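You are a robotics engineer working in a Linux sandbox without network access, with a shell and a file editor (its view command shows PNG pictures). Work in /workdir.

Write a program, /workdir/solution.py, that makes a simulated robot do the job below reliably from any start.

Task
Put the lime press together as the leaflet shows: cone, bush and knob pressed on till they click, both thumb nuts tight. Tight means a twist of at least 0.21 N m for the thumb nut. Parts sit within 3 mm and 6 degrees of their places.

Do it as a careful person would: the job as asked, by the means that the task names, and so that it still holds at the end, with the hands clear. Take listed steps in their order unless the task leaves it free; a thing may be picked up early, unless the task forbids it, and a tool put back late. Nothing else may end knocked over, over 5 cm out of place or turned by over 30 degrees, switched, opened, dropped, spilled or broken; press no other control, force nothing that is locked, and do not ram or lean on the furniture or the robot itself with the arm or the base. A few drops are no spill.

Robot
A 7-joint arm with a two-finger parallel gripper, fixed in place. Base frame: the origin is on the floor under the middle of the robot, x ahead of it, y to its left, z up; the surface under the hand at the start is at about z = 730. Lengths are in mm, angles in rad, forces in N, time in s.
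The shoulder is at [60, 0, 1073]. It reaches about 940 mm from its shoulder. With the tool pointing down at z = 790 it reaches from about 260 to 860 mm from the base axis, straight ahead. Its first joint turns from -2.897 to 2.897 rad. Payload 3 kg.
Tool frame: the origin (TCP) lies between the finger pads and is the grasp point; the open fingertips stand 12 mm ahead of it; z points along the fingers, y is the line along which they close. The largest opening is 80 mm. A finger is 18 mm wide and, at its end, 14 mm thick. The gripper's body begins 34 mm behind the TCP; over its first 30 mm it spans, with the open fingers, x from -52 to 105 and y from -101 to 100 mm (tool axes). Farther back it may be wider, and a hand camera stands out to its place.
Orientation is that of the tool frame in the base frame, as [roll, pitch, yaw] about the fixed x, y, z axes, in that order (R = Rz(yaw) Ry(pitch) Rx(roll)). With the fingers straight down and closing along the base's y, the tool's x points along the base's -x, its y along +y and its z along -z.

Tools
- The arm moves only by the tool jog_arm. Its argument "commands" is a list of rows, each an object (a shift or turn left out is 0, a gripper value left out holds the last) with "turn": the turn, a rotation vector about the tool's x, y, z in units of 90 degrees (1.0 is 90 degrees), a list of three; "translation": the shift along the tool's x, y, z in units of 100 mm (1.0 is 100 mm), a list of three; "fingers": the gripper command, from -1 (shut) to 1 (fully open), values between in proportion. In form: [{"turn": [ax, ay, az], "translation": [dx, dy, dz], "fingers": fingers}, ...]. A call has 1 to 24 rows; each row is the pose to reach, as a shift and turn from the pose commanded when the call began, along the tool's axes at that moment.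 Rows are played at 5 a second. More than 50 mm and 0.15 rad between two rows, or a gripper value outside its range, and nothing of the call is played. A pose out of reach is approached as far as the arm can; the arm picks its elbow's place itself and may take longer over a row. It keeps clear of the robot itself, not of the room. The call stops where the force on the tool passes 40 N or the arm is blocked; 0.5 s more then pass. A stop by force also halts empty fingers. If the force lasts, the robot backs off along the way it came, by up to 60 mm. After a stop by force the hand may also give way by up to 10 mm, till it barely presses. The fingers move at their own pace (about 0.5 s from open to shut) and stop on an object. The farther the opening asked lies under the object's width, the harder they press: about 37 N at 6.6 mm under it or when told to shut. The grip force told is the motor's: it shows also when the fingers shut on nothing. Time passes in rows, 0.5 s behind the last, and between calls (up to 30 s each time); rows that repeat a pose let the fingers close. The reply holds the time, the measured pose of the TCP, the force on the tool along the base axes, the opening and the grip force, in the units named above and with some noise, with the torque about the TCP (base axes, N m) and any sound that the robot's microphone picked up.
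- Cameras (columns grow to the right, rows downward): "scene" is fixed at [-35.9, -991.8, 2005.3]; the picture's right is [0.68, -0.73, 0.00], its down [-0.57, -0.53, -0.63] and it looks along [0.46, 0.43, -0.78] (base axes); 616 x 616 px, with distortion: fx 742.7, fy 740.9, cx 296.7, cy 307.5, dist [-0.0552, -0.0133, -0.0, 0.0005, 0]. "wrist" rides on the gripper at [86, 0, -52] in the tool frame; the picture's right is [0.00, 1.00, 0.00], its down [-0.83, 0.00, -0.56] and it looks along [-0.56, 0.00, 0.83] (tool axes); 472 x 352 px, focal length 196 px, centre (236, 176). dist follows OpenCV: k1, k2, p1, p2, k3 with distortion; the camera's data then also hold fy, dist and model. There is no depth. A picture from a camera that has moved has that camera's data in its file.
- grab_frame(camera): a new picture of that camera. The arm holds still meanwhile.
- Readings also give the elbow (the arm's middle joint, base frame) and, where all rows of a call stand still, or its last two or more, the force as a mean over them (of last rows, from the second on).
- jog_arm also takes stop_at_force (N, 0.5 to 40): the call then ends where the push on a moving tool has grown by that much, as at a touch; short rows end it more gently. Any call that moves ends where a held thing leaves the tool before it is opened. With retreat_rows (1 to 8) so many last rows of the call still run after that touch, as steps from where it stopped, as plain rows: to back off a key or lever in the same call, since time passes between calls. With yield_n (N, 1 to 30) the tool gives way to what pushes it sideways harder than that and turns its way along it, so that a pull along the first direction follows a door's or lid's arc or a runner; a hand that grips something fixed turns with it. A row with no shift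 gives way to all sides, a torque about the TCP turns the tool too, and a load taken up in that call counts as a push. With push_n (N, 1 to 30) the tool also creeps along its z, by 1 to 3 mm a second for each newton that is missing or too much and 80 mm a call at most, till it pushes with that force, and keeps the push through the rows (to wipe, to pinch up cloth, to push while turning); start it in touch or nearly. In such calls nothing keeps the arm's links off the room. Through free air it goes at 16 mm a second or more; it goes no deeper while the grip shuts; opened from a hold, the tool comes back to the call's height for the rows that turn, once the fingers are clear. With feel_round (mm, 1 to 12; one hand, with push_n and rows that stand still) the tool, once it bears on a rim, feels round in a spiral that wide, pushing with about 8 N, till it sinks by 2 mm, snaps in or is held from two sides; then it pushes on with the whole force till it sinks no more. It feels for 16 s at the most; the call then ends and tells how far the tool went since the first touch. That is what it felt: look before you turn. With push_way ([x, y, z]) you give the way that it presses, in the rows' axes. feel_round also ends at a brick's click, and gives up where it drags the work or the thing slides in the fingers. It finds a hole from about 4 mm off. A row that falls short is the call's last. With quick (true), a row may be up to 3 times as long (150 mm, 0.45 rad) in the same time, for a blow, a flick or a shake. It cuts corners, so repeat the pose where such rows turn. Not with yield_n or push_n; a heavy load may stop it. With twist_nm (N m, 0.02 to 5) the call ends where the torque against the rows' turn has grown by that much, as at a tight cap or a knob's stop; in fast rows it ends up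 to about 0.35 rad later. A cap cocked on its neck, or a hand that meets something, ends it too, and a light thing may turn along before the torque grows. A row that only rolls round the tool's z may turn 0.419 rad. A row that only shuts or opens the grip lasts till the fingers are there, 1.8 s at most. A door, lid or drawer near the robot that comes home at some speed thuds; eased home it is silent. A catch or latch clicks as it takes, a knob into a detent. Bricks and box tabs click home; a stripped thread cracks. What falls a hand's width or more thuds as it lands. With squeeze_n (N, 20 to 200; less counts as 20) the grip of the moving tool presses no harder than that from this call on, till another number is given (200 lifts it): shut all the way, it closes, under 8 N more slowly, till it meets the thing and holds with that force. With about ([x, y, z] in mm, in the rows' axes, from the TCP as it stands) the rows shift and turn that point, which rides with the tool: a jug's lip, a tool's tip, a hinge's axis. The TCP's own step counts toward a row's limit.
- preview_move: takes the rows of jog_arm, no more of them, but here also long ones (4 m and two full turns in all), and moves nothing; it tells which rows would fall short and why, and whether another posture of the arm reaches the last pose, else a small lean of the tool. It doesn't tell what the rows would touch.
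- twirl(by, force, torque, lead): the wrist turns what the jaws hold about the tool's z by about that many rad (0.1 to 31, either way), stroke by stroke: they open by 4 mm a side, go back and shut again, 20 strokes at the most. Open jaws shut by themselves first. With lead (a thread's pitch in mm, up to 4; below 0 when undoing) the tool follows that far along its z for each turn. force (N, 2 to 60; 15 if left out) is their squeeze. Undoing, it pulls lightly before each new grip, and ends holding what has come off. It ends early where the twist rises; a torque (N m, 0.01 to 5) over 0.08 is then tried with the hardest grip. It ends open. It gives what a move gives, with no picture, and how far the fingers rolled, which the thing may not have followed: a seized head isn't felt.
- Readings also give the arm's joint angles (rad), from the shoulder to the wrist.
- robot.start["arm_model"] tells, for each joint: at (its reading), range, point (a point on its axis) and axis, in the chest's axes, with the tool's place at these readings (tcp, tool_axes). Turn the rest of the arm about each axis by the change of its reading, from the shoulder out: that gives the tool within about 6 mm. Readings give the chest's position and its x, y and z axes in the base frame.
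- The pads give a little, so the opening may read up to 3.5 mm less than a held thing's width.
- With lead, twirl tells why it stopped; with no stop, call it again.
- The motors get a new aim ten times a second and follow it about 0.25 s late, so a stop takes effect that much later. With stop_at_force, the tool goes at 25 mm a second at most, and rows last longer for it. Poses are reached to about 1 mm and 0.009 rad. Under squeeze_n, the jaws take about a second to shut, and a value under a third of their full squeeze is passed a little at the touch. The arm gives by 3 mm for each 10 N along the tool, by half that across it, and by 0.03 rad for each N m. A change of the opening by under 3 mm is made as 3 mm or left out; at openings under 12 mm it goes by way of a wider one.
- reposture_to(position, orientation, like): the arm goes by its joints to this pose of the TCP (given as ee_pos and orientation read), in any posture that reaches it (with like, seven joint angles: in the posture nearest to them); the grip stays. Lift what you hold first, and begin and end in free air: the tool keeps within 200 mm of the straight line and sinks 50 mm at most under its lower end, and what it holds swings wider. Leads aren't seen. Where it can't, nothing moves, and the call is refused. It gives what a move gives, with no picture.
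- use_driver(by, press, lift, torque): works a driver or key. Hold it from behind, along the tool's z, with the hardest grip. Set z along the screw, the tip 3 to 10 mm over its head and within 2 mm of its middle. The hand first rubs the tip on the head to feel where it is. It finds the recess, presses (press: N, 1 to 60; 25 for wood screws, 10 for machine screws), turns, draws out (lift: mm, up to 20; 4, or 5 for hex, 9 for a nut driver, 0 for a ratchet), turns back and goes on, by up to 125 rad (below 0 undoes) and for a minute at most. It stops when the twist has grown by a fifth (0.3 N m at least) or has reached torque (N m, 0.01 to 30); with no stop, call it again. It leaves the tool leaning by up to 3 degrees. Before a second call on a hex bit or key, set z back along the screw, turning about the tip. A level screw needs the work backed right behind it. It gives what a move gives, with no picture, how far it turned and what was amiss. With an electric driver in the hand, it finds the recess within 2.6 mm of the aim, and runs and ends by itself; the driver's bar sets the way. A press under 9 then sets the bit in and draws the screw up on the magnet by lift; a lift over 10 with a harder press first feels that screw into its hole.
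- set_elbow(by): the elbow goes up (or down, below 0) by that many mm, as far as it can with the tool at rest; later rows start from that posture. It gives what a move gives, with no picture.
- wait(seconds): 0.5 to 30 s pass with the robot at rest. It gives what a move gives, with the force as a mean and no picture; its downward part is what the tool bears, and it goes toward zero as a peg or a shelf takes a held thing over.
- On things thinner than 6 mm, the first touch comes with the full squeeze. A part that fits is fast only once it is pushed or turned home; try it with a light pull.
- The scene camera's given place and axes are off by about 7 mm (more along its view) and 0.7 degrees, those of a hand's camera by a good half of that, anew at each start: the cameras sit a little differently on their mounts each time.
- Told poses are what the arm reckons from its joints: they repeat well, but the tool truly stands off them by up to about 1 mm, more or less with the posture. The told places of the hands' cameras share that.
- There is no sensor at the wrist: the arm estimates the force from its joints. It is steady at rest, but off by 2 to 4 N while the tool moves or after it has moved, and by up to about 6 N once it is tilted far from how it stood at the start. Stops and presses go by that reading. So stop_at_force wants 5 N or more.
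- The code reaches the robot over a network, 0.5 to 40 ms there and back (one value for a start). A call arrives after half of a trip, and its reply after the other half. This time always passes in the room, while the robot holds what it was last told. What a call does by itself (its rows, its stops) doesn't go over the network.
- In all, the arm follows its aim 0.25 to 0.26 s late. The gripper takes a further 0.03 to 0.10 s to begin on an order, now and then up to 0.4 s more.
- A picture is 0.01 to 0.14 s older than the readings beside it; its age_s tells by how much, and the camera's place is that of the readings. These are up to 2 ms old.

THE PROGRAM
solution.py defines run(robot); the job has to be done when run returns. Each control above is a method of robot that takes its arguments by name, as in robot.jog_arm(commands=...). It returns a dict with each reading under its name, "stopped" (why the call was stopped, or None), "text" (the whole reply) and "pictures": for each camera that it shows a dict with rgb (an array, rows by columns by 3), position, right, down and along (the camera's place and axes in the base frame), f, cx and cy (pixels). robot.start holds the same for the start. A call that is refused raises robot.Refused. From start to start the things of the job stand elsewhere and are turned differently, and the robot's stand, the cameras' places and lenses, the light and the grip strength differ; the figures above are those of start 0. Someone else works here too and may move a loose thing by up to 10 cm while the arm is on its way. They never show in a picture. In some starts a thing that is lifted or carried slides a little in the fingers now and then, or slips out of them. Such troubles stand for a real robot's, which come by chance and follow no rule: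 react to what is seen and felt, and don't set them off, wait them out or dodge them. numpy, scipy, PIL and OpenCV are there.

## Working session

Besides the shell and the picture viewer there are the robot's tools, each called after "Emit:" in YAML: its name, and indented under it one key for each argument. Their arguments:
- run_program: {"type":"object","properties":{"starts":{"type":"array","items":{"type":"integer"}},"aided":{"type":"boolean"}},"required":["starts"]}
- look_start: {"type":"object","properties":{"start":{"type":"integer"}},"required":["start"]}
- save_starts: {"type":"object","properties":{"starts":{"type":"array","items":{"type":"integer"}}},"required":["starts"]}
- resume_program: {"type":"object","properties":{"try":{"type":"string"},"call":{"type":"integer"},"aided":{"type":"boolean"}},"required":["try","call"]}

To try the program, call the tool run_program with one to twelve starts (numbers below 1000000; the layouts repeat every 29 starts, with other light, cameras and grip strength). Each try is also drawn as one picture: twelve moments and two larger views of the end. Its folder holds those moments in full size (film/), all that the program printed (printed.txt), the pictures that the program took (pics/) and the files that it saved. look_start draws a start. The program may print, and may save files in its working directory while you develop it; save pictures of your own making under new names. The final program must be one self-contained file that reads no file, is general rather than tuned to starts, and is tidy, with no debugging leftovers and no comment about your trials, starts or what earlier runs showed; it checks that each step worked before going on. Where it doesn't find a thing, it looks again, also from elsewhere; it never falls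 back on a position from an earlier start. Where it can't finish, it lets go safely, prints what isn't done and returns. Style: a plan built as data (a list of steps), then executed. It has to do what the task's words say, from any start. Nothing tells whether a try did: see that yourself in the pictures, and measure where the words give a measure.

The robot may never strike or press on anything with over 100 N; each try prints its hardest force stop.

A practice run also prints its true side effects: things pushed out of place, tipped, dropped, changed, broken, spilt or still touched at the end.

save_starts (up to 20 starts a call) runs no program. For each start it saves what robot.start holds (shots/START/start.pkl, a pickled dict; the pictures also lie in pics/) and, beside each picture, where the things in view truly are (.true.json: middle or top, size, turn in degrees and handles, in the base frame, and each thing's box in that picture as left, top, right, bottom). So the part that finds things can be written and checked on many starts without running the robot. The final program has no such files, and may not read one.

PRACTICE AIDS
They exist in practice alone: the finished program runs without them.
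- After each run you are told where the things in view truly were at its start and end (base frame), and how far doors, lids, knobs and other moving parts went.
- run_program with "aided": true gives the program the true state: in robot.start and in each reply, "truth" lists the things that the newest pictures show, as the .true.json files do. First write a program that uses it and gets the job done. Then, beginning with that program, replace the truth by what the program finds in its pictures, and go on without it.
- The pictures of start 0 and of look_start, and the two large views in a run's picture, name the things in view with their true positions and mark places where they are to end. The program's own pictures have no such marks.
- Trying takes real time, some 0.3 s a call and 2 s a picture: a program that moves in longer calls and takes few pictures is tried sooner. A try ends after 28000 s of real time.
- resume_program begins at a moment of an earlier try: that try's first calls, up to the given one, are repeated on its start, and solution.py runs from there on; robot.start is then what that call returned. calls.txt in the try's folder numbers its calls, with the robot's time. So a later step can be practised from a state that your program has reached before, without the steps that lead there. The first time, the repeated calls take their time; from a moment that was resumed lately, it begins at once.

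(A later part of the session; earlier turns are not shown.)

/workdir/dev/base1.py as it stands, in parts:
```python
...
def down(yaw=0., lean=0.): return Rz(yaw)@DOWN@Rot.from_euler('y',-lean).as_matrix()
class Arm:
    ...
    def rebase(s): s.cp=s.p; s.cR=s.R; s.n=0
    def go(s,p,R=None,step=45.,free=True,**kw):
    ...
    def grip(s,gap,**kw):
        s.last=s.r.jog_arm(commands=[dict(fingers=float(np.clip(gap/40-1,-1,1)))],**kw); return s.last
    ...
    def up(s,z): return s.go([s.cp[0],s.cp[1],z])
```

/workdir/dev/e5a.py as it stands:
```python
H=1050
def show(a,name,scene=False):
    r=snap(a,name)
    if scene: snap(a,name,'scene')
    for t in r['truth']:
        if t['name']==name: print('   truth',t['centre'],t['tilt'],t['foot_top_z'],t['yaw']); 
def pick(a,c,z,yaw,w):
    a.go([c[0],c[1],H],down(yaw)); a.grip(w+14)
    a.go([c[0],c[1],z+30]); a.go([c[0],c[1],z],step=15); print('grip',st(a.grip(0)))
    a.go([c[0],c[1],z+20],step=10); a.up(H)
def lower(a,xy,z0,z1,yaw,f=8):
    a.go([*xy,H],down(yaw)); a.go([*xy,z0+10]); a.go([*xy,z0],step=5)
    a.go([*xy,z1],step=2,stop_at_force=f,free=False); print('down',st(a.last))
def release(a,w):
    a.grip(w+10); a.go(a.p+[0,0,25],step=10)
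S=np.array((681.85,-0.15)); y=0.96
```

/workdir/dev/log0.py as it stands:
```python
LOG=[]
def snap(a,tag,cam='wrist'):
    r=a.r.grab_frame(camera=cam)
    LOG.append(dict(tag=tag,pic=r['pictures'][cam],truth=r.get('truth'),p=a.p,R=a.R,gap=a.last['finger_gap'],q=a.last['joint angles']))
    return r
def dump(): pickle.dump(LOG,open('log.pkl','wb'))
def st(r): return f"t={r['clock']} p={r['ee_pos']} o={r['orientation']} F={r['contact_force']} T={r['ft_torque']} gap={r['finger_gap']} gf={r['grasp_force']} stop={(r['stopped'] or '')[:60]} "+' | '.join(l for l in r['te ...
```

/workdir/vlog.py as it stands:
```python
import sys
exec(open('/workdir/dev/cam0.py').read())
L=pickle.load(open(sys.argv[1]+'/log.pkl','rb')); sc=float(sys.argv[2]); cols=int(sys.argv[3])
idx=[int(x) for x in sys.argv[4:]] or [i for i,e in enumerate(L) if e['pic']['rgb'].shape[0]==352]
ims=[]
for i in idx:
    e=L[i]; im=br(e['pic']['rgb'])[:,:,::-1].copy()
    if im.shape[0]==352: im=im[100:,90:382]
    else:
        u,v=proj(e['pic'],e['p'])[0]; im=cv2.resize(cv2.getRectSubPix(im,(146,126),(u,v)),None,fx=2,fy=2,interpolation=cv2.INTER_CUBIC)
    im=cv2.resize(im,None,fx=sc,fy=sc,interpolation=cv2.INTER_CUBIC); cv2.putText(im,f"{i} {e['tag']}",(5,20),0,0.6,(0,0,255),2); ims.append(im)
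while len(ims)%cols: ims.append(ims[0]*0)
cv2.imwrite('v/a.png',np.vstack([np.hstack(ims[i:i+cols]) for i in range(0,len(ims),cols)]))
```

View /workdir/v/a.png

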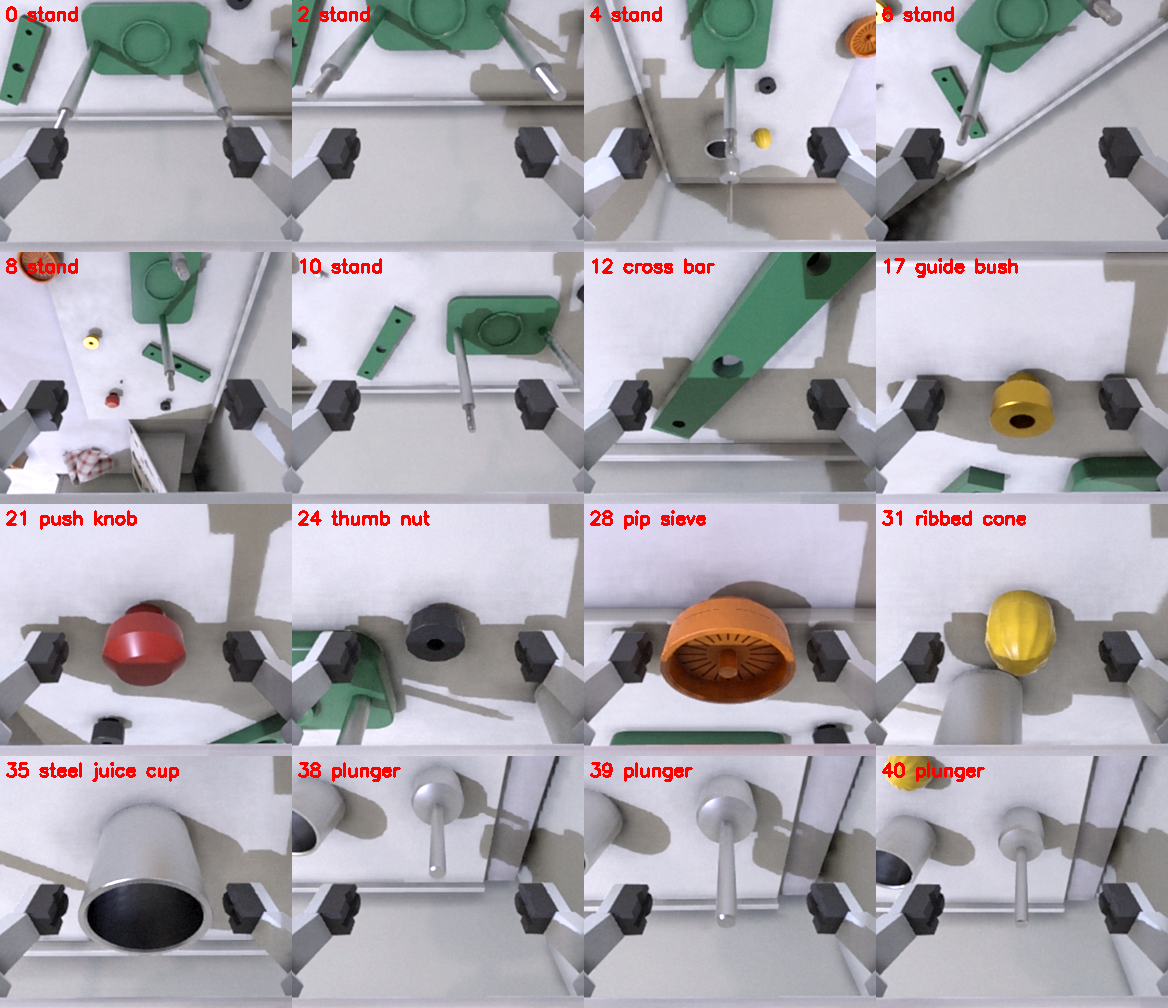

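```bash
cd /workdir && tail -5 runs/011_start13/calls.txt && cat dev/e6.py && cat > dev/e8.py <<'EOF'
def rp(a,p,R,like=None):
    kw={} if like is None else dict(like=list(map(float,like)))
    a.last=a.r.reposture_to(position=list(map(float,p)),orientation=list(map(float,Rot.from_matrix(R).as_euler('xyz'))),**kw)
    a.cp,a.cR=np.array(p,float),R; a.n=6
    print('repost',np.round(p,1),st(a.last),a.last['joint angles'])
def run(robot):
    a=Arm(robot); print(st(a.last),a.last['joint angles'])
    a.up(1000)
    rp(a,[620,119,1000],down(0.9),[0.2,0.1,0,2.0,0,1.0,-0.7])
    r=snap(a,'nut')
    for t in r['truth']: print(t['name'],t['centre'],t['yaw'],t['tilt'])
    c=[t['centre'] for t in r['truth'] if t['name']=='thumb nut' and t['centre'][2]<800][0]
    rp(a,[c[0],c[1],1000],down(0.),[0.2,0.1,0,2.0,0,1.0,0.2])
    a.grip(40); a.go([c[0],c[1],790]); print(st(a.last)); snap(a,'nut'); a.go([c[0],c[1],755.5],step=10); print(st(a.last)); print('grip',st(a.grip(0))); snap(a,'nut')
    a.up(960); snap(a,'nut')
    T=S+[0,68]
    rp(a,[*T,960],down(1.3),[0.1,0.1,0,2.0,0,1.0,-1.2]); snap(a,'nut')
    for d in ((0,0),(1,0),(2,0),(3,0),(-1,0),(-2,0),(-3,0),(0,1),(0,2),(0,3),(0,-1),(0,-2),(0,-3),(0,0)):
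        a.go([*(T+d),940],down(1.3)); p0=a.p
        a.go([*(T+d),920],step=1.5,stop_at_force=6,free=False); print(d,p0[:2]-T,st(a.last))
        if d in((0,0),(3,0)): snap(a,'nut')
        if d!=(0,0) or a.last['clock']<1e9: a.go(a.cp+[0,0,12])
    dump()
EOF
cat dev/base1.py dev/log0.py dev/e5a.py dev/e8.py > solution.py; wc -l runs/011_start13/calls.txt
```

```text
138 256.9 s grab_frame
139 305.5 s twirl
140 305.5 s grab_frame
141 328.8 s twirl
142 328.8 s grab_frame
def run(robot):
    a=Arm(robot); a.grip(80)
    pick(a,(723.03,-197.4),755.5,-0.562,32); snap(a,'held bar'); a.go([*S,H],down(np.pi/2)); a.go([*S,970]); snap(a,'bar over')
    a.go([*S,935],step=3,stop_at_force=6,free=False); print(st(a.last)); snap(a,'bar over')
    a.go([*S,915],step=2,stop_at_force=6,free=False); print(st(a.last)); show(a,'cross bar'); release(a,32); show(a,'cross bar'); a.up(H); show(a,'plunger')
    rod=np.array([t['centre'] for t in LOG[-1]['truth'] if t['name']=='plunger'][0][:2])
    pick(a,(543.9,-124.2),765,0,28); snap(a,'held bush'); lower(a,rod,975,935,0); show(a,'guide bush')
    a.go([*S,932],step=2,stop_at_force=8,free=False); print(st(a.last))
    a.go([*S,912],step=2,stop_at_force=8,free=False); print(st(a.last)); show(a,'guide bush')
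    for f in (10,15,20,25): print('push',f,st(a.call(5,push_n=f)))
    show(a,'guide bush'); release(a,28); a.up(H); show(a,'guide bush')
    pick(a,(704,-348),755.5,0,30); snap(a,'held nut'); lower(a,S+[0,-68],935,915,0); show(a,'thumb nut')
    dump()
142 runs/011_start13/calls.txt
```

Emit:
resume_program:
  try: "runs/011_start13"
  call: 142
  aided: true

```text
start 13: the program ran to its end; ended at 402 s after 59 calls; force stops 0; side effects: press nut is still touched; picture: runs/012_start13/film.png
truly, at the start (base frame, mm): steel juice cup middle [698.0, 226.0, 772.0], turned 148.0 degrees; pip sieve middle [488.0, 30.0, 754.0], turned -144.0 degrees; plunger middle [682.0, 360.0, 804.0], turned 157.0 degrees; cross bar middle [723.0, -197.0, 748.0], turned -32.0 degrees; ribbed cone middle [615.0, 254.0, 760.0], turned -25.0 degrees; guide bush middle [544.0, -124.0, 752.0], turned 105.0 degrees; thumb nut middle [620.0, 119.0, 750.0], turned -54.0 degrees; thumb nut middle [704.0, -348.0, 750.0], turned -168.0 degrees; push knob middle [567.0, -315.0, 757.0], turned -115.0 degrees; press stand middle [682.0, 0.0, 829.0], turned -90.0 degrees; white board middle [662.0, 0.0, 742.0], turned -90.0 degrees
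truly, at the end (base frame, mm): steel juice cup middle [682.0, 19.0, 786.0], turned 148.0 degrees; pip sieve middle [682.0, 19.0, 820.0], turned -143.0 degrees; plunger middle [682.0, 19.0, 884.0], turned 160.0 degrees; cross bar middle [682.0, 19.0, 898.0], turned 89.0 degrees; guide bush middle [682.0, 19.0, 905.0], turned 105.0 degrees; thumb nut middle [682.0, 67.0, 930.0], turned 31.0 degrees; thumb nut middle [682.0, -50.0, 912.0], turned 174.0 degrees; push knob middle [567.0, -315.0, 757.0], turned -115.0 degrees; press stand middle [682.0, 18.0, 829.0], turned -90.0 degrees; white board middle [662.0, 0.0, 742.0], turned -90.0 degrees
ped in row 10: the force on the tool changed by as much  stops so far: 1
(2, 0) [ 2.15 -0.15] t=353.4 p=[684.4, 68.1, 930.7] o=[-3.141, -0.004, -1.838] F=[-0.2, 0.9, 2.5] T=[-0.42, 0.01, 0.13] gap=28.6 gf=37.0 stop=stopped in row 10: the force on the tool changed by as much  stops so far: 1
(3, 0) [ 2.75 -0.15] t=357.4 p=[684.9, 68.1, 930.7] o=[3.142, -0.003, -1.838] F=[0.8, 1.7, 3.5] T=[-0.29, 0.25, 0.0] gap=28.6 gf=37.1 stop=stopped in row 10: the force on the tool changed by as much  stops so far: 1
(-1, 0) [-1.15 -0.35] t=361.5 p=[681.1, 67.8, 929.1] o=[3.138, 0.003, -1.845] F=[0.2, -0.2, 2.2] T=[-0.1, 0.07, 0.02] gap=28.6 gf=36.8 stop=stopped in row 10: the force on the tool changed by as much  stops so far: 1
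(-2, 0) [-1.55  0.55] t=365.9 p=[679.9, 67.9, 925.3] o=[-3.138, 0.0, -1.845] F=[1.7, 1.3, 0.9] T=[-0.33, 0.26, 0.01] gap=28.6 gf=37.7 stop=stopped in row 12: the force on the tool changed by as much  stops so far: 1
(-3, 0) [-3.45  0.25] t=369.4 p=[681.5, 69.9, 939.2] o=[-3.133, 0.004, -1.836] F=[0.1, 1.6, 1.0] T=[-0.41, 0.1, 0.27] gap=28.6 gf=37.3 stop=stopped in row 8: the force on the tool changed by as much a stops so far: 1
(0, 1) [0.15 1.35] t=373.8 p=[682.4, 69.0, 925.2] o=[-3.14, -0.001, -1.843] F=[0.4, 1.5, 2.4] T=[-0.28, 0.06, 0.09] gap=28.6 gf=37.0 stop=stopped in row 12: the force on the tool changed by as much  stops so far: 1
(0, 2) [0.05 2.85] t=378.2 p=[682.3, 69.6, 925.4] o=[-3.14, -0.001, -1.843] F=[0.7, 0.8, 1.1] T=[-0.24, 0.04, 0.02] gap=28.6 gf=36.6 stop=stopped in row 12: the force on the tool changed by as much  stops so far: 1
(0, 3) [0.15 3.35] t=382.6 p=[681.6, 70.6, 925.1] o=[-3.14, -0.001, -1.843] F=[1.7, -0.2, 1.8] T=[-0.07, 0.25, 0.01] gap=28.6 gf=37.0 stop=stopped in row 12: the force on the tool changed by as much  stops so far: 1
(0, -1) [ 0.05 -0.65] t=387.3 p=[682.1, 67.4, 920.4] o=[3.136, 0.002, -1.843] F=[1.5, -0.3, 1.5] T=[-0.05, 0.24, 0.14] gap=28.6 gf=37.0 stop= stops so far: 1
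(0, -2) [ 0.35 -1.85] t=392.0 p=[682.5, 65.7, 919.9] o=[-3.141, -0.002, -1.838] F=[-0.2, 1.1, 0.5] T=[-0.16, 0.03, -0.01] gap=28.6 gf=37.4 stop= stops so far: 1
(0, -3) [-0.15 -2.85] t=396.7 p=[682.2, 65.1, 919.8] o=[-3.141, -0.002, -1.838] F=[-0.2, 0.7, 1.9] T=[-0.03, 0.07, -0.1] gap=28.6 gf=36.7 stop= stops so far: 1
(0, 0) [-0.15  0.35] t=401.4 p=[682.1, 67.4, 924.2] o=[3.14, -0.002, -1.838] F=[-1.0, 0.3, -0.8] T=[-0.17, 0.0, 0.03] gap=28.6 gf=37.1 stop=stopped in row 14: the force on the tool changed by as much  stops so far: 1
```

```bash
cd /workdir && cut -c1-260 runs/012_start13/printed.txt | head -40; python3 - <<'EOF'
import pickle
L=pickle.load(open('runs/012_start13/log.pkl','rb'))
for e in L: print(e['p'],[(t['name'],t['centre'],t['yaw']) for t in e['truth'] if t['name'] in('press stand','thumb nut')])
EOF
python3 vlog.py runs/012_start13 1 4
```

```text
t=328.8 p=[681.3, -68.6, 917.0] o=[-3.141, -0.005, -2.452] F=[0.9, -0.6, -0.4] T=[-0.07, 0.13, 0.01] gap=44.5 gf=0.0 stop= taken [-0.166, 0.414, 0.059, 1.918, -0.038, 0.813, -0.775]
repost [ 620  119 1000] t=331.0 p=[620.1, 119.3, 1000.7] o=[-3.14, -0.002, -2.243] F=[1.4, 0.7, 0.9] T=[-0.12, 0.23, 0.0] gap=44.5 gf=0.1 stop= stops so far: 1 [0.211, 0.148, 0.0, 2.068, -0.003, 0.925, -0.686]
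steel juice cup [682.0, -1.0, 786.0] 148.0 0
pip sieve [682.0, -1.0, 820.0] -144.0 0
plunger [682.0, 0.0, 884.0] 157.0 0
cross bar [682.0, 0.0, 898.0] 89.0 0
guide bush [682.0, 0.0, 905.0] 104.0 0
thumb nut [620.0, 119.0, 750.0] -54.0 0
thumb nut [681.0, -69.0, 912.0] 174.0 0
push knob [567.0, -315.0, 757.0] -115.0 0
press stand [681.0, -1.0, 829.0] -90.0 0
white board [662.0, 0.0, 742.0] -90.0 0
repost [ 620.  119. 1000.] t=332.9 p=[620.0, 119.3, 1000.5] o=[3.141, 0.0, 3.138] F=[0.7, 0.3, 1.5] T=[-0.28, -0.12, -0.1] gap=44.5 gf=0.1 stop= stops so far: 1 [0.26, 0.148, -0.052, 2.068, 0.009, 0.923, 0.206]
t=335.5 p=[619.9, 118.9, 789.9] o=[3.141, 0.0, 3.138] F=[0.1, 2.3, 0.4] T=[-0.3, -0.02, 0.0] gap=39.8 gf=0.1 stop= stops so far: 1
t=336.8 p=[619.8, 118.6, 755.6] o=[3.141, -0.002, 3.138] F=[0.9, 1.3, 1.2] T=[-0.3, 0.13, 0.05] gap=39.8 gf=0.0 stop= stops so far: 1
grip t=337.7 p=[620.3, 118.9, 755.7] o=[3.141, -0.002, 3.138] F=[1.2, 0.7, 0.5] T=[-0.14, 0.11, 0.04] gap=28.9 gf=37.2 stop= stops so far: 1
repost [681.8  67.8 960. ] t=341.8 p=[682.1, 67.8, 960.5] o=[3.14, -0.003, -1.847] F=[0.2, 2.1, 0.3] T=[-0.41, -0.05, -0.33] gap=28.6 gf=37.0 stop= stops so far: 1 [0.084, 0.351, 0.026, 1.89, -0.014, 0.902, -1.176]
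(0, 0) [-0.25  0.05] t=345.4 p=[681.6, 67.6, 925.1] o=[3.141, -0.003, -1.838] F=[-2.6, 0.2, 4.3] T=[-0.4, -0.04, 0.01] gap=28.6 gf=37.1 stop=stopped in row 12: the force on the tool changed by as much  stops so far: 1
(1, 0) [1.65 0.05] t=349.5 p=[683.4, 68.3, 930.5] o=[-3.138, 0.005, -1.847] F=[1.1, 1.6, 1.7] T=[-0.2, 0.11, 0.01] gap=28.6 gf=36.7 stop=stopped in row 10: the force on the tool changed by as much  stops so far: 1
(2, 0) [ 2.15 -0.15] t=353.4 p=[684.4, 68.1, 930.7] o=[-3.141, -0.004, -1.838] F=[-0.2, 0.9, 2.5] T=[-0.42, 0.01, 0.13] gap=28.6 gf=37.0 stop=stopped in row 10: the force on the tool changed by as much  stops so far: 1
(3, 0) [ 2.75 -0.15] t=357.4 p=[684.9, 68.1, 930.7] o=[3.142, -0.003, -1.838] F=[0.8, 1.7, 3.5] T=[-0.29, 0.25, 0.0] gap=28.6 gf=37.1 stop=stopped in row 10: the force on the tool changed by as much  stops so far: 1
(-1, 0) [-1.15 -0.35] t=361.5 p=[681.1, 67.8, 929.1] o=[3.138, 0.003, -1.845] F=[0.2, -0.2, 2.2] T=[-0.1, 0.07, 0.02] gap=28.6 gf=36.8 stop=stopped in row 10: the force on the tool changed by as much  stops so far: 1
(-2, 0) [-1.55  0.55] t=365.9 p=[679.9, 67.9, 925.3] o=[-3.138, 0.0, -1.845] F=[1.7, 1.3, 0.9] T=[-0.33, 0.26, 0.01] gap=28.6 gf=37.7 stop=stopped in row 12: the force on the tool changed by as much  stops so far: 1
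(-3, 0) [-3.45  0.25] t=369.4 p=[681.5, 69.9, 939.2] o=[-3.133, 0.004, -1.836] F=[0.1, 1.6, 1.0] T=[-0.41, 0.1, 0.27] gap=28.6 gf=37.3 stop=stopped in row 8: the force on the tool changed by as much a stops so far: 1
(0, 1) [0.15 1.35] t=373.8 p=[682.4, 69.0, 925.2] o=[-3.14, -0.001, -1.843] F=[0.4, 1.5, 2.4] T=[-0.28, 0.06, 0.09] gap=28.6 gf=37.0 stop=stopped in row 12: the force on the tool changed by as much  stops so far: 1
(0, 2) [0.05 2.85] t=378.2 p=[682.3, 69.6, 925.4] o=[-3.14, -0.001, -1.843] F=[0.7, 0.8, 1.1] T=[-0.24, 0.04, 0.02] gap=28.6 gf=36.6 stop=stopped in row 12: the force on the tool changed by as much  stops so far: 1
(0, 3) [0.15 3.35] t=382.6 p=[681.6, 70.6, 925.1] o=[-3.14, -0.001, -1.843] F=[1.7, -0.2, 1.8] T=[-0.07, 0.25, 0.01] gap=28.6 gf=37.0 stop=stopped in row 12: the force on the tool changed by as much  stops so far: 1
(0, -1) [ 0.05 -0.65] t=387.3 p=[682.1, 67.4, 920.4] o=[3.136, 0.002, -1.843] F=[1.5, -0.3, 1.5] T=[-0.05, 0.24, 0.14] gap=28.6 gf=37.0 stop= stops so far: 1
(0, -2) [ 0.35 -1.85] t=392.0 p=[682.5, 65.7, 919.9] o=[-3.141, -0.002, -1.838] F=[-0.2, 1.1, 0.5] T=[-0.16, 0.03, -0.01] gap=28.6 gf=37.4 stop= stops so far: 1
(0, -3) [-0.15 -2.85] t=396.7 p=[682.2, 65.1, 919.8] o=[-3.141, -0.002, -1.838] F=[-0.2, 0.7, 1.9] T=[-0.03, 0.07, -0.1] gap=28.6 gf=36.7 stop= stops so far: 1
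(0, 0) [-0.15  0.35] t=401.4 p=[682.1, 67.4, 924.2] o=[3.14, -0.002, -1.838] F=[-1.0, 0.3, -0.8] T=[-0.17, 0.0, 0.03] gap=28.6 gf=37.1 stop=stopped in row 14: the force on the tool changed by as much  stops so far: 1
[ 620.1  119.3 1000.7] [('thumb nut', [620.0, 119.0, 750.0], -54.0), ('thumb nut', [681.0, -69.0, 912.0], 174.0), ('press stand', [681.0, -1.0, 829.0], -90.0)]
[619.9 118.9 789.9] [('thumb nut', [620.0, 119.0, 750.0], -54.0), ('thumb nut', [681.0, -69.0, 912.0], 174.0), ('press stand', [681.0, -1.0, 829.0], -90.0)]
[620.3 118.9 755.7] [('thumb nut', [620.0, 119.0, 751.0], -54.0), ('thumb nut', [681.0, -69.0, 912.0], 174.0), ('press stand', [681.0, -1.0, 829.0], -90.0)]
[620.1 119.1 960.2] [('thumb nut', [620.0, 119.0, 955.0], -42.0), ('thumb nut', [681.0, -69.0, 912.0], 174.0), ('press stand', [681.0, -1.0, 829.0], -90.0)]
[682.1  67.8 960.5] [('thumb nut', [682.0, 68.0, 955.0], 32.0), ('thumb nut', [681.0, -69.0, 912.0], 174.0), ('press stand', [681.0, -1.0, 829.0], -90.0)]
[681.6  67.6 925.1] [('thumb nut', [682.0, 67.0, 920.0], 32.0), ('thumb nut', [681.0, -69.0, 912.0], 174.0), ('press stand', [681.0, -1.0, 829.0], -90.0)]
[684.9  68.1 930.7] [('thumb nut', [685.0, 68.0, 926.0], 32.0), ('thumb nut', [681.0, -68.0, 912.0], 175.0), ('press stand', [680.0, 0.0, 829.0], -90.0)]
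[682.1  67.4 924.2] [('thumb nut', [682.0, 67.0, 918.0], 31.0), ('thumb nut', [682.0, -50.0, 912.0], 174.0), ('press stand', [682.0, 18.0, 829.0], -90.0)]
```

View /workdir/v/a.png

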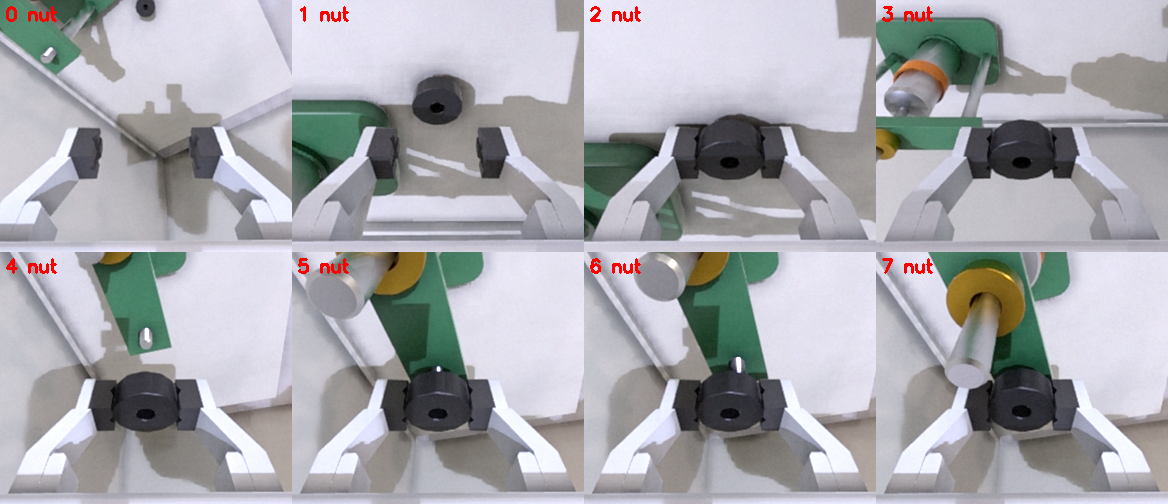

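View /workdir/runs/012_start13/film.png

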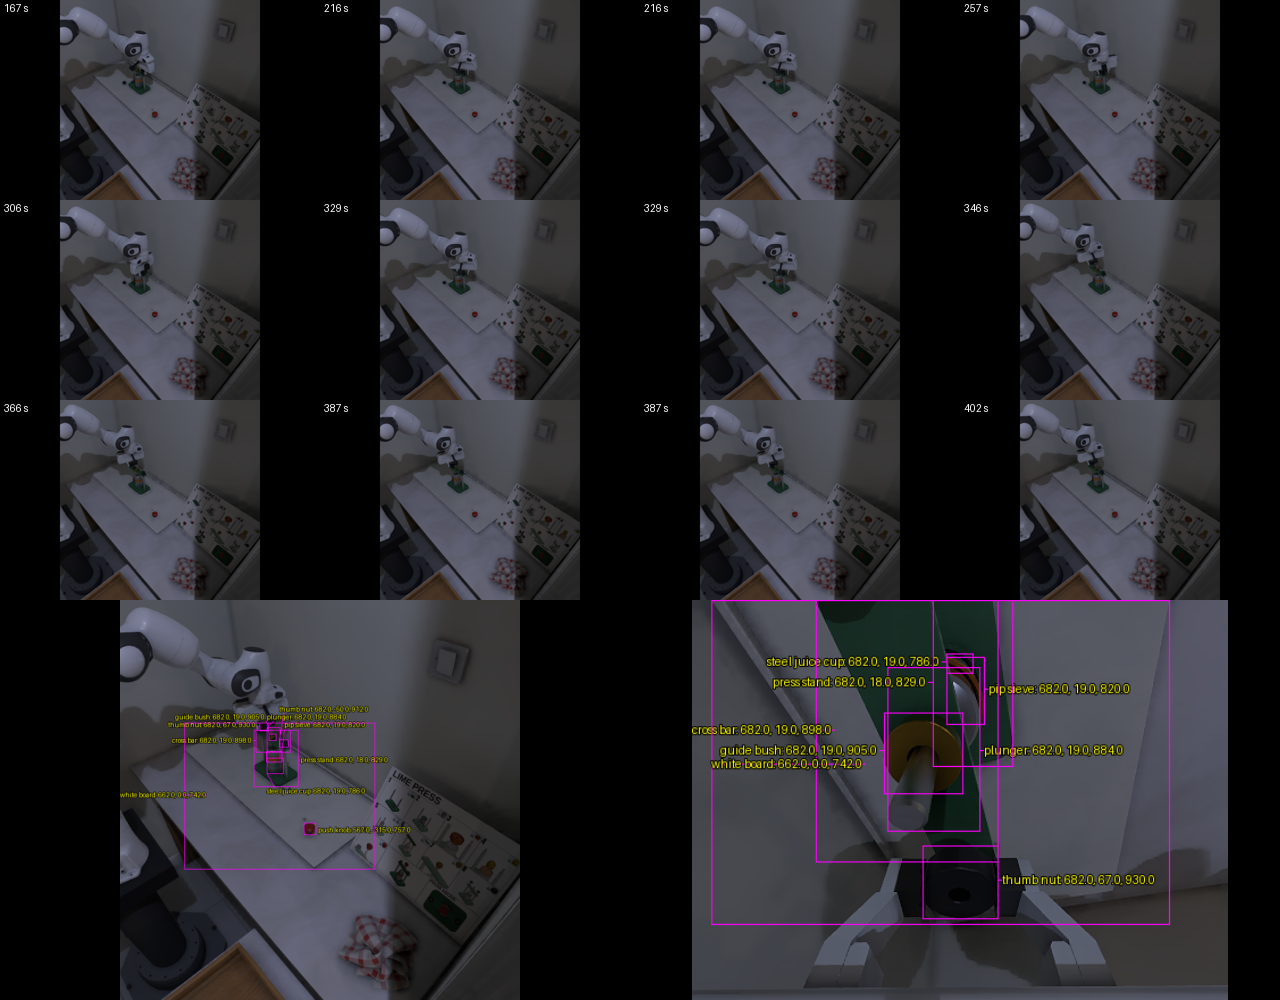

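```bash
cd /workdir && cat runs/012_start13/calls.txt | tail -62 | head -30; ls runs/012_start13 runs/012_start13/film; ls runs/012_start13/pics | head; cat runs/011_start13/printed.txt | cut -c1-400
```

```text
140 305.5 s grab_frame
141 328.8 s twirl
142 328.8 s grab_frame
143 329.7 s jog_arm
144 331.0 s reposture_to
145 331.0 s grab_frame
146 332.9 s reposture_to
147 333.8 s jog_arm
148 335.5 s jog_arm
149 335.5 s grab_frame
150 336.8 s jog_arm
151 337.7 s jog_arm
152 337.7 s grab_frame
153 339.2 s jog_arm
154 339.2 s grab_frame
155 341.8 s reposture_to
156 341.8 s grab_frame
157 342.5 s jog_arm
158 345.4 s jog_arm
159 345.4 s grab_frame
160 346.2 s jog_arm
161 346.9 s jog_arm
162 349.5 s jog_arm
163 350.2 s jog_arm
164 350.9 s jog_arm
165 353.4 s jog_arm
166 354.1 s jog_arm
167 354.8 s jog_arm
168 357.4 s jog_arm
169 357.4 s grab_frame
runs/012_start13:
calls.txt
film
film.png
log.pkl
pics
printed.txt
solution.py

runs/012_start13/film:
00_167s.png
01_216s.png
02_216s.png
03_257s.png
04_306s.png
05_329s.png
06_329s.png
07_346s.png
08_366s.png
09_387s.png
10_387s.png
11_402s.png
175_wrist.json
175_wrist.png
178_wrist.json
178_wrist.png
182_wrist.json
182_wrist.png
185_wrist.json
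185_wrist.png
187_wrist.json
187_wrist.png
t=216.4 p=[681.1, -68.7, 921.9] o=[-3.136, 0.007, -2.582] F=[0.5, 1.7, 2.9] T=[-0.43, 0.04, -0.12] gap=44.5 gf=0.0 stop= stops so far: 1 | fingers rolled: 12.008 | strokes: 6 None [0.01, 0.403, -0.129, 1.927, 0.072, 0.806, -0.717]
   truth [620.0, 119.0, 750.0] 0 [742.0, 759.0] -54.0
   truth [682.0, -68.0, 918.0] 0 [909.0, 926.0] -132.0
t=256.9 p=[681.2, -68.7, 919.1] o=[3.135, 0.0, 1.127] F=[0.8, 1.4, 0.4] T=[-0.34, -0.04, -0.25] gap=44.5 gf=0.0 stop= stops so far: 1 | fingers rolled: 12.008 | strokes: 5 None [0.302, 0.445, -0.442, 1.92, 0.25, 0.822, 1.742]
   truth [620.0, 119.0, 750.0] 0 [742.0, 759.0] -54.0
   truth [681.0, -68.0, 915.0] 0 [907.0, 924.0] -100.0
t=305.5 p=[680.9, -68.5, 916.7] o=[3.14, 0.009, 1.69] F=[-0.8, 2.5, -0.3] T=[-0.52, -0.11, -0.12] gap=44.9 gf=0.1 stop= stops so far: 1 | fingers rolled: 12.008 | strokes: 5 None [0.162, 0.428, -0.288, 1.923, 0.152, 0.81, 1.246]
   truth [620.0, 119.0, 750.0] 0 [742.0, 759.0] -54.0
   truth [681.0, -68.0, 913.0] 0 [904.0, 921.0] -68.0
t=328.8 p=[681.2, -68.6, 916.9] o=[3.141, -0.005, -2.452] F=[0.9, -0.5, -0.5] T=[-0.06, 0.15, 0.01] gap=44.5 gf=0.1 stop=the twist at the wrist rose to the torque asked for stops so far: 1 | fingers rolled: 1.815 | strokes: 3 | stopped: the twist at the wrist rose to the torque asked for the twist at the wrist rose to the torque asked for [-0.166, 0.414, 0.059, 1.918, -0.038, 0.813, -0.775]
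   truth [620.0, 119.0, 750.0] 0 [742.0, 759.0] -54.0
   truth [681.0, -69.0, 912.0] 0 [904.0, 921.0] 174.0
dict_keys(['stopped', 'text', 'clock', 'ee_pos', 'orientation', 'contact_force', 'mean force', 'ft_torque', 'finger_gap', 'grasp_force', 'joint angles', 'elbow', 'chest position', 'chest axes', 'stops so far', 'fingers rolled', 'strokes', 'truth', 'pictures'])
```

```bash
cd /workdir
df -h /workdir | tail -1; cat > dev/e9.py <<'EOF'
def tr(a):
    r=a.r.grab_frame(camera='scene'); return [(t['name'][:6],t['centre'],t['yaw']) for t in r['truth'] if t['name'] in('press stand','thumb nut') and t['centre'][2]>800]
def run(robot):
    a=Arm(robot); print(st(a.last),a.last['joint angles'])
    a.last=robot.wait(seconds=1); print(st(a.last))
    a.grip(0,squeeze_n=200); a.last=robot.wait(seconds=1); print(st(a.last),tr(a))
    for i in range(14):
        a.last=robot.jog_arm(commands=[dict(turn=[0,0,0.03/1.571])]*3); print(i,a.last['orientation'],a.last['ft_torque'],a.last['contact_force'],a.last['finger_gap'],a.last.get('heard'),tr(a))
    a.grip(45); print(st(a.last),tr(a))
    a.grip(0); a.last=robot.jog_arm(commands=[{}]*5,push_n=20); print(st(a.last),tr(a))
    for i in range(14):
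        a.last=robot.jog_arm(commands=[dict(turn=[0,0,0.04/1.571])]*3); print(i,a.last['orientation'],a.last['ft_torque'],a.last['contact_force'],a.last['finger_gap'],a.last.get('heard'),tr(a))
    a.grip(45); print(st(a.last),tr(a))
EOF
cat dev/base1.py dev/log0.py dev/e5a.py dev/e9.py > solution.py
```

```text
/dev/vda        252G  1.6G   80G   2% /
```

Emit:
resume_program:
  try: "runs/011_start13"
  call: 142
  aided: true

```text
start 13: the program ran to its end; ended at 369 s after 67 calls; force stops 0; side effects: none; picture: runs/013_start13/film.png
truly, at the start (base frame, mm): steel juice cup middle [698.0, 226.0, 772.0], turned 148.0 degrees; pip sieve middle [488.0, 30.0, 754.0], turned -144.0 degrees; plunger middle [682.0, 360.0, 804.0], turned 157.0 degrees; cross bar middle [723.0, -197.0, 748.0], turned -32.0 degrees; ribbed cone middle [615.0, 254.0, 760.0], turned -25.0 degrees; guide bush middle [544.0, -124.0, 752.0], turned 105.0 degrees; thumb nut middle [620.0, 119.0, 750.0], turned -54.0 degrees; thumb nut middle [704.0, -348.0, 750.0], turned -168.0 degrees; push knob middle [567.0, -315.0, 757.0], turned -115.0 degrees; press stand middle [682.0, 0.0, 829.0], turned -90.0 degrees; white board middle [662.0, 0.0, 742.0], turned -90.0 degrees
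truly, at the end (base frame, mm): steel juice cup middle [682.0, -1.0, 786.0], turned 147.0 degrees; pip sieve middle [682.0, -1.0, 820.0], turned -144.0 degrees; plunger middle [682.0, -1.0, 884.0], turned 157.0 degrees; cross bar middle [682.0, 0.0, 898.0], turned 89.0 degrees; guide bush middle [682.0, 0.0, 905.0], turned 104.0 degrees; thumb nut middle [620.0, 119.0, 750.0], turned -54.0 degrees; thumb nut middle [681.0, -69.0, 912.0], turned 156.0 degrees; push knob middle [567.0, -315.0, 757.0], turned -115.0 degrees; press stand middle [682.0, -1.0, 829.0], turned -91.0 degrees; white board middle [662.0, 0.0, 742.0], turned -90.0 degrees
 far: 1 [('thumb ', [681.0, -69.0, 912.0], 159.0), ('press ', [681.0, -1.0, 829.0], -90.0)]
0 [-3.134, 0.002, -2.899] [-0.36, 0.12, 0.17] [-4.5, -0.7, 20.1] 29.2 None [('thumb ', [681.0, -69.0, 912.0], 159.0), ('press ', [681.0, -1.0, 829.0], -90.0)]
1 [-3.136, 0.002, -2.937] [-0.18, 0.07, 0.36] [-5.5, -0.8, 20.0] 29.2 None [('thumb ', [681.0, -69.0, 912.0], 158.0), ('press ', [681.0, -1.0, 829.0], -90.0)]
2 [3.142, 0.0, -2.974] [-0.04, 0.03, 0.37] [-6.0, -0.2, 20.3] 29.2 None [('thumb ', [681.0, -69.0, 912.0], 158.0), ('press ', [681.0, -1.0, 829.0], -90.0)]
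3 [-3.141, -0.002, -3.011] [0.11, -0.02, 0.51] [-8.9, 0.9, 21.5] 29.2 None [('thumb ', [681.0, -69.0, 912.0], 158.0), ('press ', [681.0, -1.0, 829.0], -90.0)]
4 [-3.141, -0.002, -3.051] [-0.57, 0.17, 0.33] [-7.4, 1.9, 21.5] 29.2 None [('thumb ', [681.0, -69.0, 912.0], 158.0), ('press ', [681.0, -1.0, 829.0], -90.0)]
5 [-3.141, -0.002, -3.1] [0.15, 0.11, 0.76] [-4.8, 1.7, 18.7] 29.2 None [('thumb ', [681.0, -69.0, 912.0], 158.0), ('press ', [681.0, -1.0, 829.0], -90.0)]
6 [3.141, 0.0, -3.134] [-0.27, 0.26, 0.26] [-5.7, -0.2, 20.9] 28.9 None [('thumb ', [681.0, -69.0, 912.0], 158.0), ('press ', [681.0, -1.0, 829.0], -90.0)]
7 [3.142, 0.0, 3.107] [0.05, 0.08, 0.25] [-8.9, 0.5, 21.0] 28.9 None [('thumb ', [681.0, -69.0, 912.0], 157.0), ('press ', [681.0, -1.0, 829.0], -90.0)]
8 [3.141, 0.0, 3.059] [0.2, 0.02, 0.29] [-8.4, 1.0, 20.8] 28.6 None [('thumb ', [681.0, -69.0, 912.0], 157.0), ('press ', [682.0, -1.0, 829.0], -90.0)]
9 [3.141, 0.0, 3.028] [-0.47, 0.27, 0.07] [-8.2, 1.8, 20.6] 28.6 None [('thumb ', [681.0, -69.0, 912.0], 157.0), ('press ', [682.0, -1.0, 829.0], -90.0)]
10 [-3.141, -0.002, 2.994] [-0.35, 0.27, 0.27] [-7.2, 1.6, 20.6] 28.6 None [('thumb ', [681.0, -69.0, 912.0], 157.0), ('press ', [682.0, -1.0, 829.0], -90.0)]
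11 [3.141, 0.0, 2.953] [-0.25, 0.33, 0.81] [-8.8, 1.7, 21.0] 28.6 None [('thumb ', [681.0, -69.0, 912.0], 157.0), ('press ', [682.0, -1.0, 829.0], -90.0)]
12 [-3.142, 0.0, 2.917] [0.18, 0.24, 0.85] [-8.8, 0.7, 20.4] 28.6 None [('thumb ', [681.0, -69.0, 912.0], 156.0), ('press ', [682.0, -1.0, 829.0], -90.0)]
13 [-3.142, -0.002, 2.878] [0.28, 0.2, 0.63] [-9.5, -0.1, 21.1] 28.9 None [('thumb ', [681.0, -69.0, 912.0], 156.0), ('press ', [682.0, -1.0, 829.0], -90.0)]
t=369.2 p=[681.0, -69.1, 916.1] o=[-3.142, 0.0, 2.88] F=[-0.5, 0.2, 0.3] T=[-0.05, 0.08, -0.12] gap=44.9 gf=0.1 stop= stops so far: 1 [('thumb ', [681.0, -69.0, 912.0], 156.0), ('press ', [682.0, -1.0, 829.0], -91.0)]
```

```bash
cd /workdir && cut -c1-260 runs/013_start13/printed.txt
```

```text
t=328.8 p=[681.2, -68.8, 917.1] o=[-3.141, -0.005, -2.452] F=[0.9, -0.6, -0.4] T=[-0.07, 0.13, 0.01] gap=44.5 gf=0.0 stop= taken [-0.166, 0.414, 0.059, 1.918, -0.038, 0.813, -0.775]
t=330.3 p=[681.2, -68.8, 917.1] o=[-3.141, -0.005, -2.452] F=[0.8, -0.6, -0.4] T=[-0.06, 0.13, 0.01] gap=44.5 gf=0.0 stop= stops so far: 1
t=332.7 p=[681.2, -68.8, 917.1] o=[-3.141, -0.005, -2.452] F=[0.5, -0.7, 0.1] T=[-0.01, 0.12, 0.02] gap=28.6 gf=36.8 stop= stops so far: 1 [('thumb ', [681.0, -69.0, 912.0], 174.0), ('press ', [681.0, -1.0, 829.0], -90.0)]
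0 [3.142, -0.005, -2.473] [-0.09, 0.05, 0.3] [1.2, -1.5, -0.1] 28.6 None [('thumb ', [681.0, -69.0, 912.0], 173.0), ('press ', [681.0, -1.0, 829.0], -90.0)]
1 [-3.141, -0.005, -2.505] [0.15, -0.17, 0.17] [-1.2, -1.2, 0.6] 28.6 None [('thumb ', [681.0, -69.0, 912.0], 171.0), ('press ', [681.0, -1.0, 829.0], -90.0)]
2 [3.14, -0.005, -2.533] [0.0, -0.16, 0.28] [-1.2, 0.0, -0.1] 28.6 None [('thumb ', [681.0, -69.0, 912.0], 170.0), ('press ', [681.0, -1.0, 829.0], -90.0)]
3 [-3.14, -0.003, -2.56] [0.12, 0.21, 0.49] [0.5, -0.2, 0.4] 28.6 None [('thumb ', [681.0, -69.0, 912.0], 169.0), ('press ', [681.0, -1.0, 829.0], -90.0)]
4 [3.141, -0.004, -2.595] [-0.37, -0.11, 0.2] [0.9, -0.8, 0.4] 28.6 None [('thumb ', [681.0, -69.0, 912.0], 167.0), ('press ', [681.0, -1.0, 829.0], -90.0)]
5 [3.141, -0.005, -2.621] [0.27, 0.15, 0.2] [-0.3, -1.2, 0.6] 28.6 None [('thumb ', [681.0, -69.0, 912.0], 166.0), ('press ', [681.0, -1.0, 829.0], -90.0)]
6 [-3.141, -0.003, -2.65] [-0.63, 0.04, 0.29] [-0.7, 0.9, 0.7] 28.6 None [('thumb ', [681.0, -69.0, 912.0], 165.0), ('press ', [681.0, -1.0, 829.0], -90.0)]
7 [3.141, -0.003, -2.681] [0.16, 0.06, 0.39] [0.3, -0.5, 1.0] 28.6 None [('thumb ', [681.0, -69.0, 912.0], 163.0), ('press ', [681.0, -1.0, 829.0], -90.0)]
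8 [-3.142, -0.004, -2.709] [-0.08, -0.03, 0.66] [0.1, 0.0, 0.9] 28.6 None [('thumb ', [681.0, -69.0, 912.0], 162.0), ('press ', [681.0, -1.0, 829.0], -90.0)]
9 [3.141, -0.003, -2.738] [-0.2, 0.07, 0.17] [1.6, -0.1, -0.1] 28.6 None [('thumb ', [681.0, -69.0, 912.0], 161.0), ('press ', [681.0, -1.0, 829.0], -90.0)]
10 [-3.141, -0.001, -2.768] [-0.22, -0.04, 0.38] [1.5, 0.2, 0.7] 28.6 None [('thumb ', [681.0, -69.0, 912.0], 160.0), ('press ', [681.0, -1.0, 829.0], -90.0)]
11 [-3.141, -0.002, -2.801] [-0.02, 0.15, 0.44] [2.0, -1.1, 0.2] 28.6 None [('thumb ', [681.0, -69.0, 912.0], 159.0), ('press ', [681.0, -1.0, 829.0], -90.0)]
12 [-3.14, -0.002, -2.831] [-0.28, 0.2, 0.42] [1.2, 0.1, 0.6] 28.9 None [('thumb ', [681.0, -69.0, 912.0], 159.0), ('press ', [681.0, -1.0, 829.0], -90.0)]
13 [3.141, -0.002, -2.857] [-0.37, 0.27, 0.17] [1.8, 0.3, 0.5] 28.9 None [('thumb ', [681.0, -69.0, 912.0], 159.0), ('press ', [681.0, -1.0, 829.0], -90.0)]
t=349.3 p=[681.3, -69.0, 917.0] o=[3.141, -0.001, -2.875] F=[1.3, 0.0, -1.0] T=[-0.33, 0.07, -0.05] gap=44.9 gf=0.0 stop= stops so far: 1 [('thumb ', [681.0, -69.0, 912.0], 159.0), ('press ', [681.0, -1.0, 829.0], -90.0)]
t=351.7 p=[681.4, -69.1, 916.9] o=[-3.14, 0.002, -2.873] F=[-7.3, 0.7, 19.7] T=[-0.25, 0.18, -0.02] gap=28.9 gf=37.0 stop= stops so far: 1 [('thumb ', [681.0, -69.0, 912.0], 159.0), ('press ', [681.0, -1.0, 829.0], -90.0)]
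0 [-3.134, 0.002, -2.899] [-0.36, 0.12, 0.17] [-4.5, -0.7, 20.1] 29.2 None [('thumb ', [681.0, -69.0, 912.0], 159.0), ('press ', [681.0, -1.0, 829.0], -90.0)]
1 [-3.136, 0.002, -2.937] [-0.18, 0.07, 0.36] [-5.5, -0.8, 20.0] 29.2 None [('thumb ', [681.0, -69.0, 912.0], 158.0), ('press ', [681.0, -1.0, 829.0], -90.0)]
2 [3.142, 0.0, -2.974] [-0.04, 0.03, 0.37] [-6.0, -0.2, 20.3] 29.2 None [('thumb ', [681.0, -69.0, 912.0], 158.0), ('press ', [681.0, -1.0, 829.0], -90.0)]
3 [-3.141, -0.002, -3.011] [0.11, -0.02, 0.51] [-8.9, 0.9, 21.5] 29.2 None [('thumb ', [681.0, -69.0, 912.0], 158.0), ('press ', [681.0, -1.0, 829.0], -90.0)]
4 [-3.141, -0.002, -3.051] [-0.57, 0.17, 0.33] [-7.4, 1.9, 21.5] 29.2 None [('thumb ', [681.0, -69.0, 912.0], 158.0), ('press ', [681.0, -1.0, 829.0], -90.0)]
5 [-3.141, -0.002, -3.1] [0.15, 0.11, 0.76] [-4.8, 1.7, 18.7] 29.2 None [('thumb ', [681.0, -69.0, 912.0], 158.0), ('press ', [681.0, -1.0, 829.0], -90.0)]
6 [3.141, 0.0, -3.134] [-0.27, 0.26, 0.26] [-5.7, -0.2, 20.9] 28.9 None [('thumb ', [681.0, -69.0, 912.0], 158.0), ('press ', [681.0, -1.0, 829.0], -90.0)]
7 [3.142, 0.0, 3.107] [0.05, 0.08, 0.25] [-8.9, 0.5, 21.0] 28.9 None [('thumb ', [681.0, -69.0, 912.0], 157.0), ('press ', [681.0, -1.0, 829.0], -90.0)]
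8 [3.141, 0.0, 3.059] [0.2, 0.02, 0.29] [-8.4, 1.0, 20.8] 28.6 None [('thumb ', [681.0, -69.0, 912.0], 157.0), ('press ', [682.0, -1.0, 829.0], -90.0)]
9 [3.141, 0.0, 3.028] [-0.47, 0.27, 0.07] [-8.2, 1.8, 20.6] 28.6 None [('thumb ', [681.0, -69.0, 912.0], 157.0), ('press ', [682.0, -1.0, 829.0], -90.0)]
10 [-3.141, -0.002, 2.994] [-0.35, 0.27, 0.27] [-7.2, 1.6, 20.6] 28.6 None [('thumb ', [681.0, -69.0, 912.0], 157.0), ('press ', [682.0, -1.0, 829.0], -90.0)]
11 [3.141, 0.0, 2.953] [-0.25, 0.33, 0.81] [-8.8, 1.7, 21.0] 28.6 None [('thumb ', [681.0, -69.0, 912.0], 157.0), ('press ', [682.0, -1.0, 829.0], -90.0)]
12 [-3.142, 0.0, 2.917] [0.18, 0.24, 0.85] [-8.8, 0.7, 20.4] 28.6 None [('thumb ', [681.0, -69.0, 912.0], 156.0), ('press ', [682.0, -1.0, 829.0], -90.0)]
13 [-3.142, -0.002, 2.878] [0.28, 0.2, 0.63] [-9.5, -0.1, 21.1] 28.9 None [('thumb ', [681.0, -69.0, 912.0], 156.0), ('press ', [682.0, -1.0, 829.0], -90.0)]
t=369.2 p=[681.0, -69.1, 916.1] o=[-3.142, 0.0, 2.88] F=[-0.5, 0.2, 0.3] T=[-0.05, 0.08, -0.12] gap=44.9 gf=0.1 stop= stops so far: 1 [('thumb ', [681.0, -69.0, 912.0], 156.0), ('press ', [682.0, -1.0, 829.0], -91.0)]
```

```bash
cd /workdir && cat > dev/e9.py <<'EOF'
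def tr(a):
    r=a.r.grab_frame(camera='scene'); return [(t['name'][:6],t['centre'],t['yaw']) for t in r['truth'] if t['name'] in('press stand','thumb nut') and t['centre'][2]>800]
def rp(a,p,R,like=None):
    kw={} if like is None else dict(like=list(map(float,like)))
    a.last=a.r.reposture_to(position=list(map(float,p)),orientation=list(map(float,Rot.from_matrix(R).as_euler('xyz'))),**kw)
    a.cp,a.cR=np.array(p,float),R; a.n=6
def run(robot):
    a=Arm(robot)
    for tq in (0.12,0.21,0.21,0.28,0.28,0.35,0.35,0.42,0.5):
        a.rebase(); a.go([681.2,-68.7,917.5],down(0.7)); a.grip(0,squeeze_n=200); a.go(a.cp,down(0.7+1.3)); a.grip(45); x=tr(a)
        a.last=robot.twirl(by=6,force=15,torque=tq,lead=1.25); print(tq,a.last['stopped'],a.last['fingers rolled'],a.last['strokes'],a.last.get('heard'),a.last['ee_pos'],x[0][2],tr(a))
EOF
cat dev/base1.py dev/log0.py dev/e5a.py dev/e9.py > solution.py
```

```text
(no output)
```

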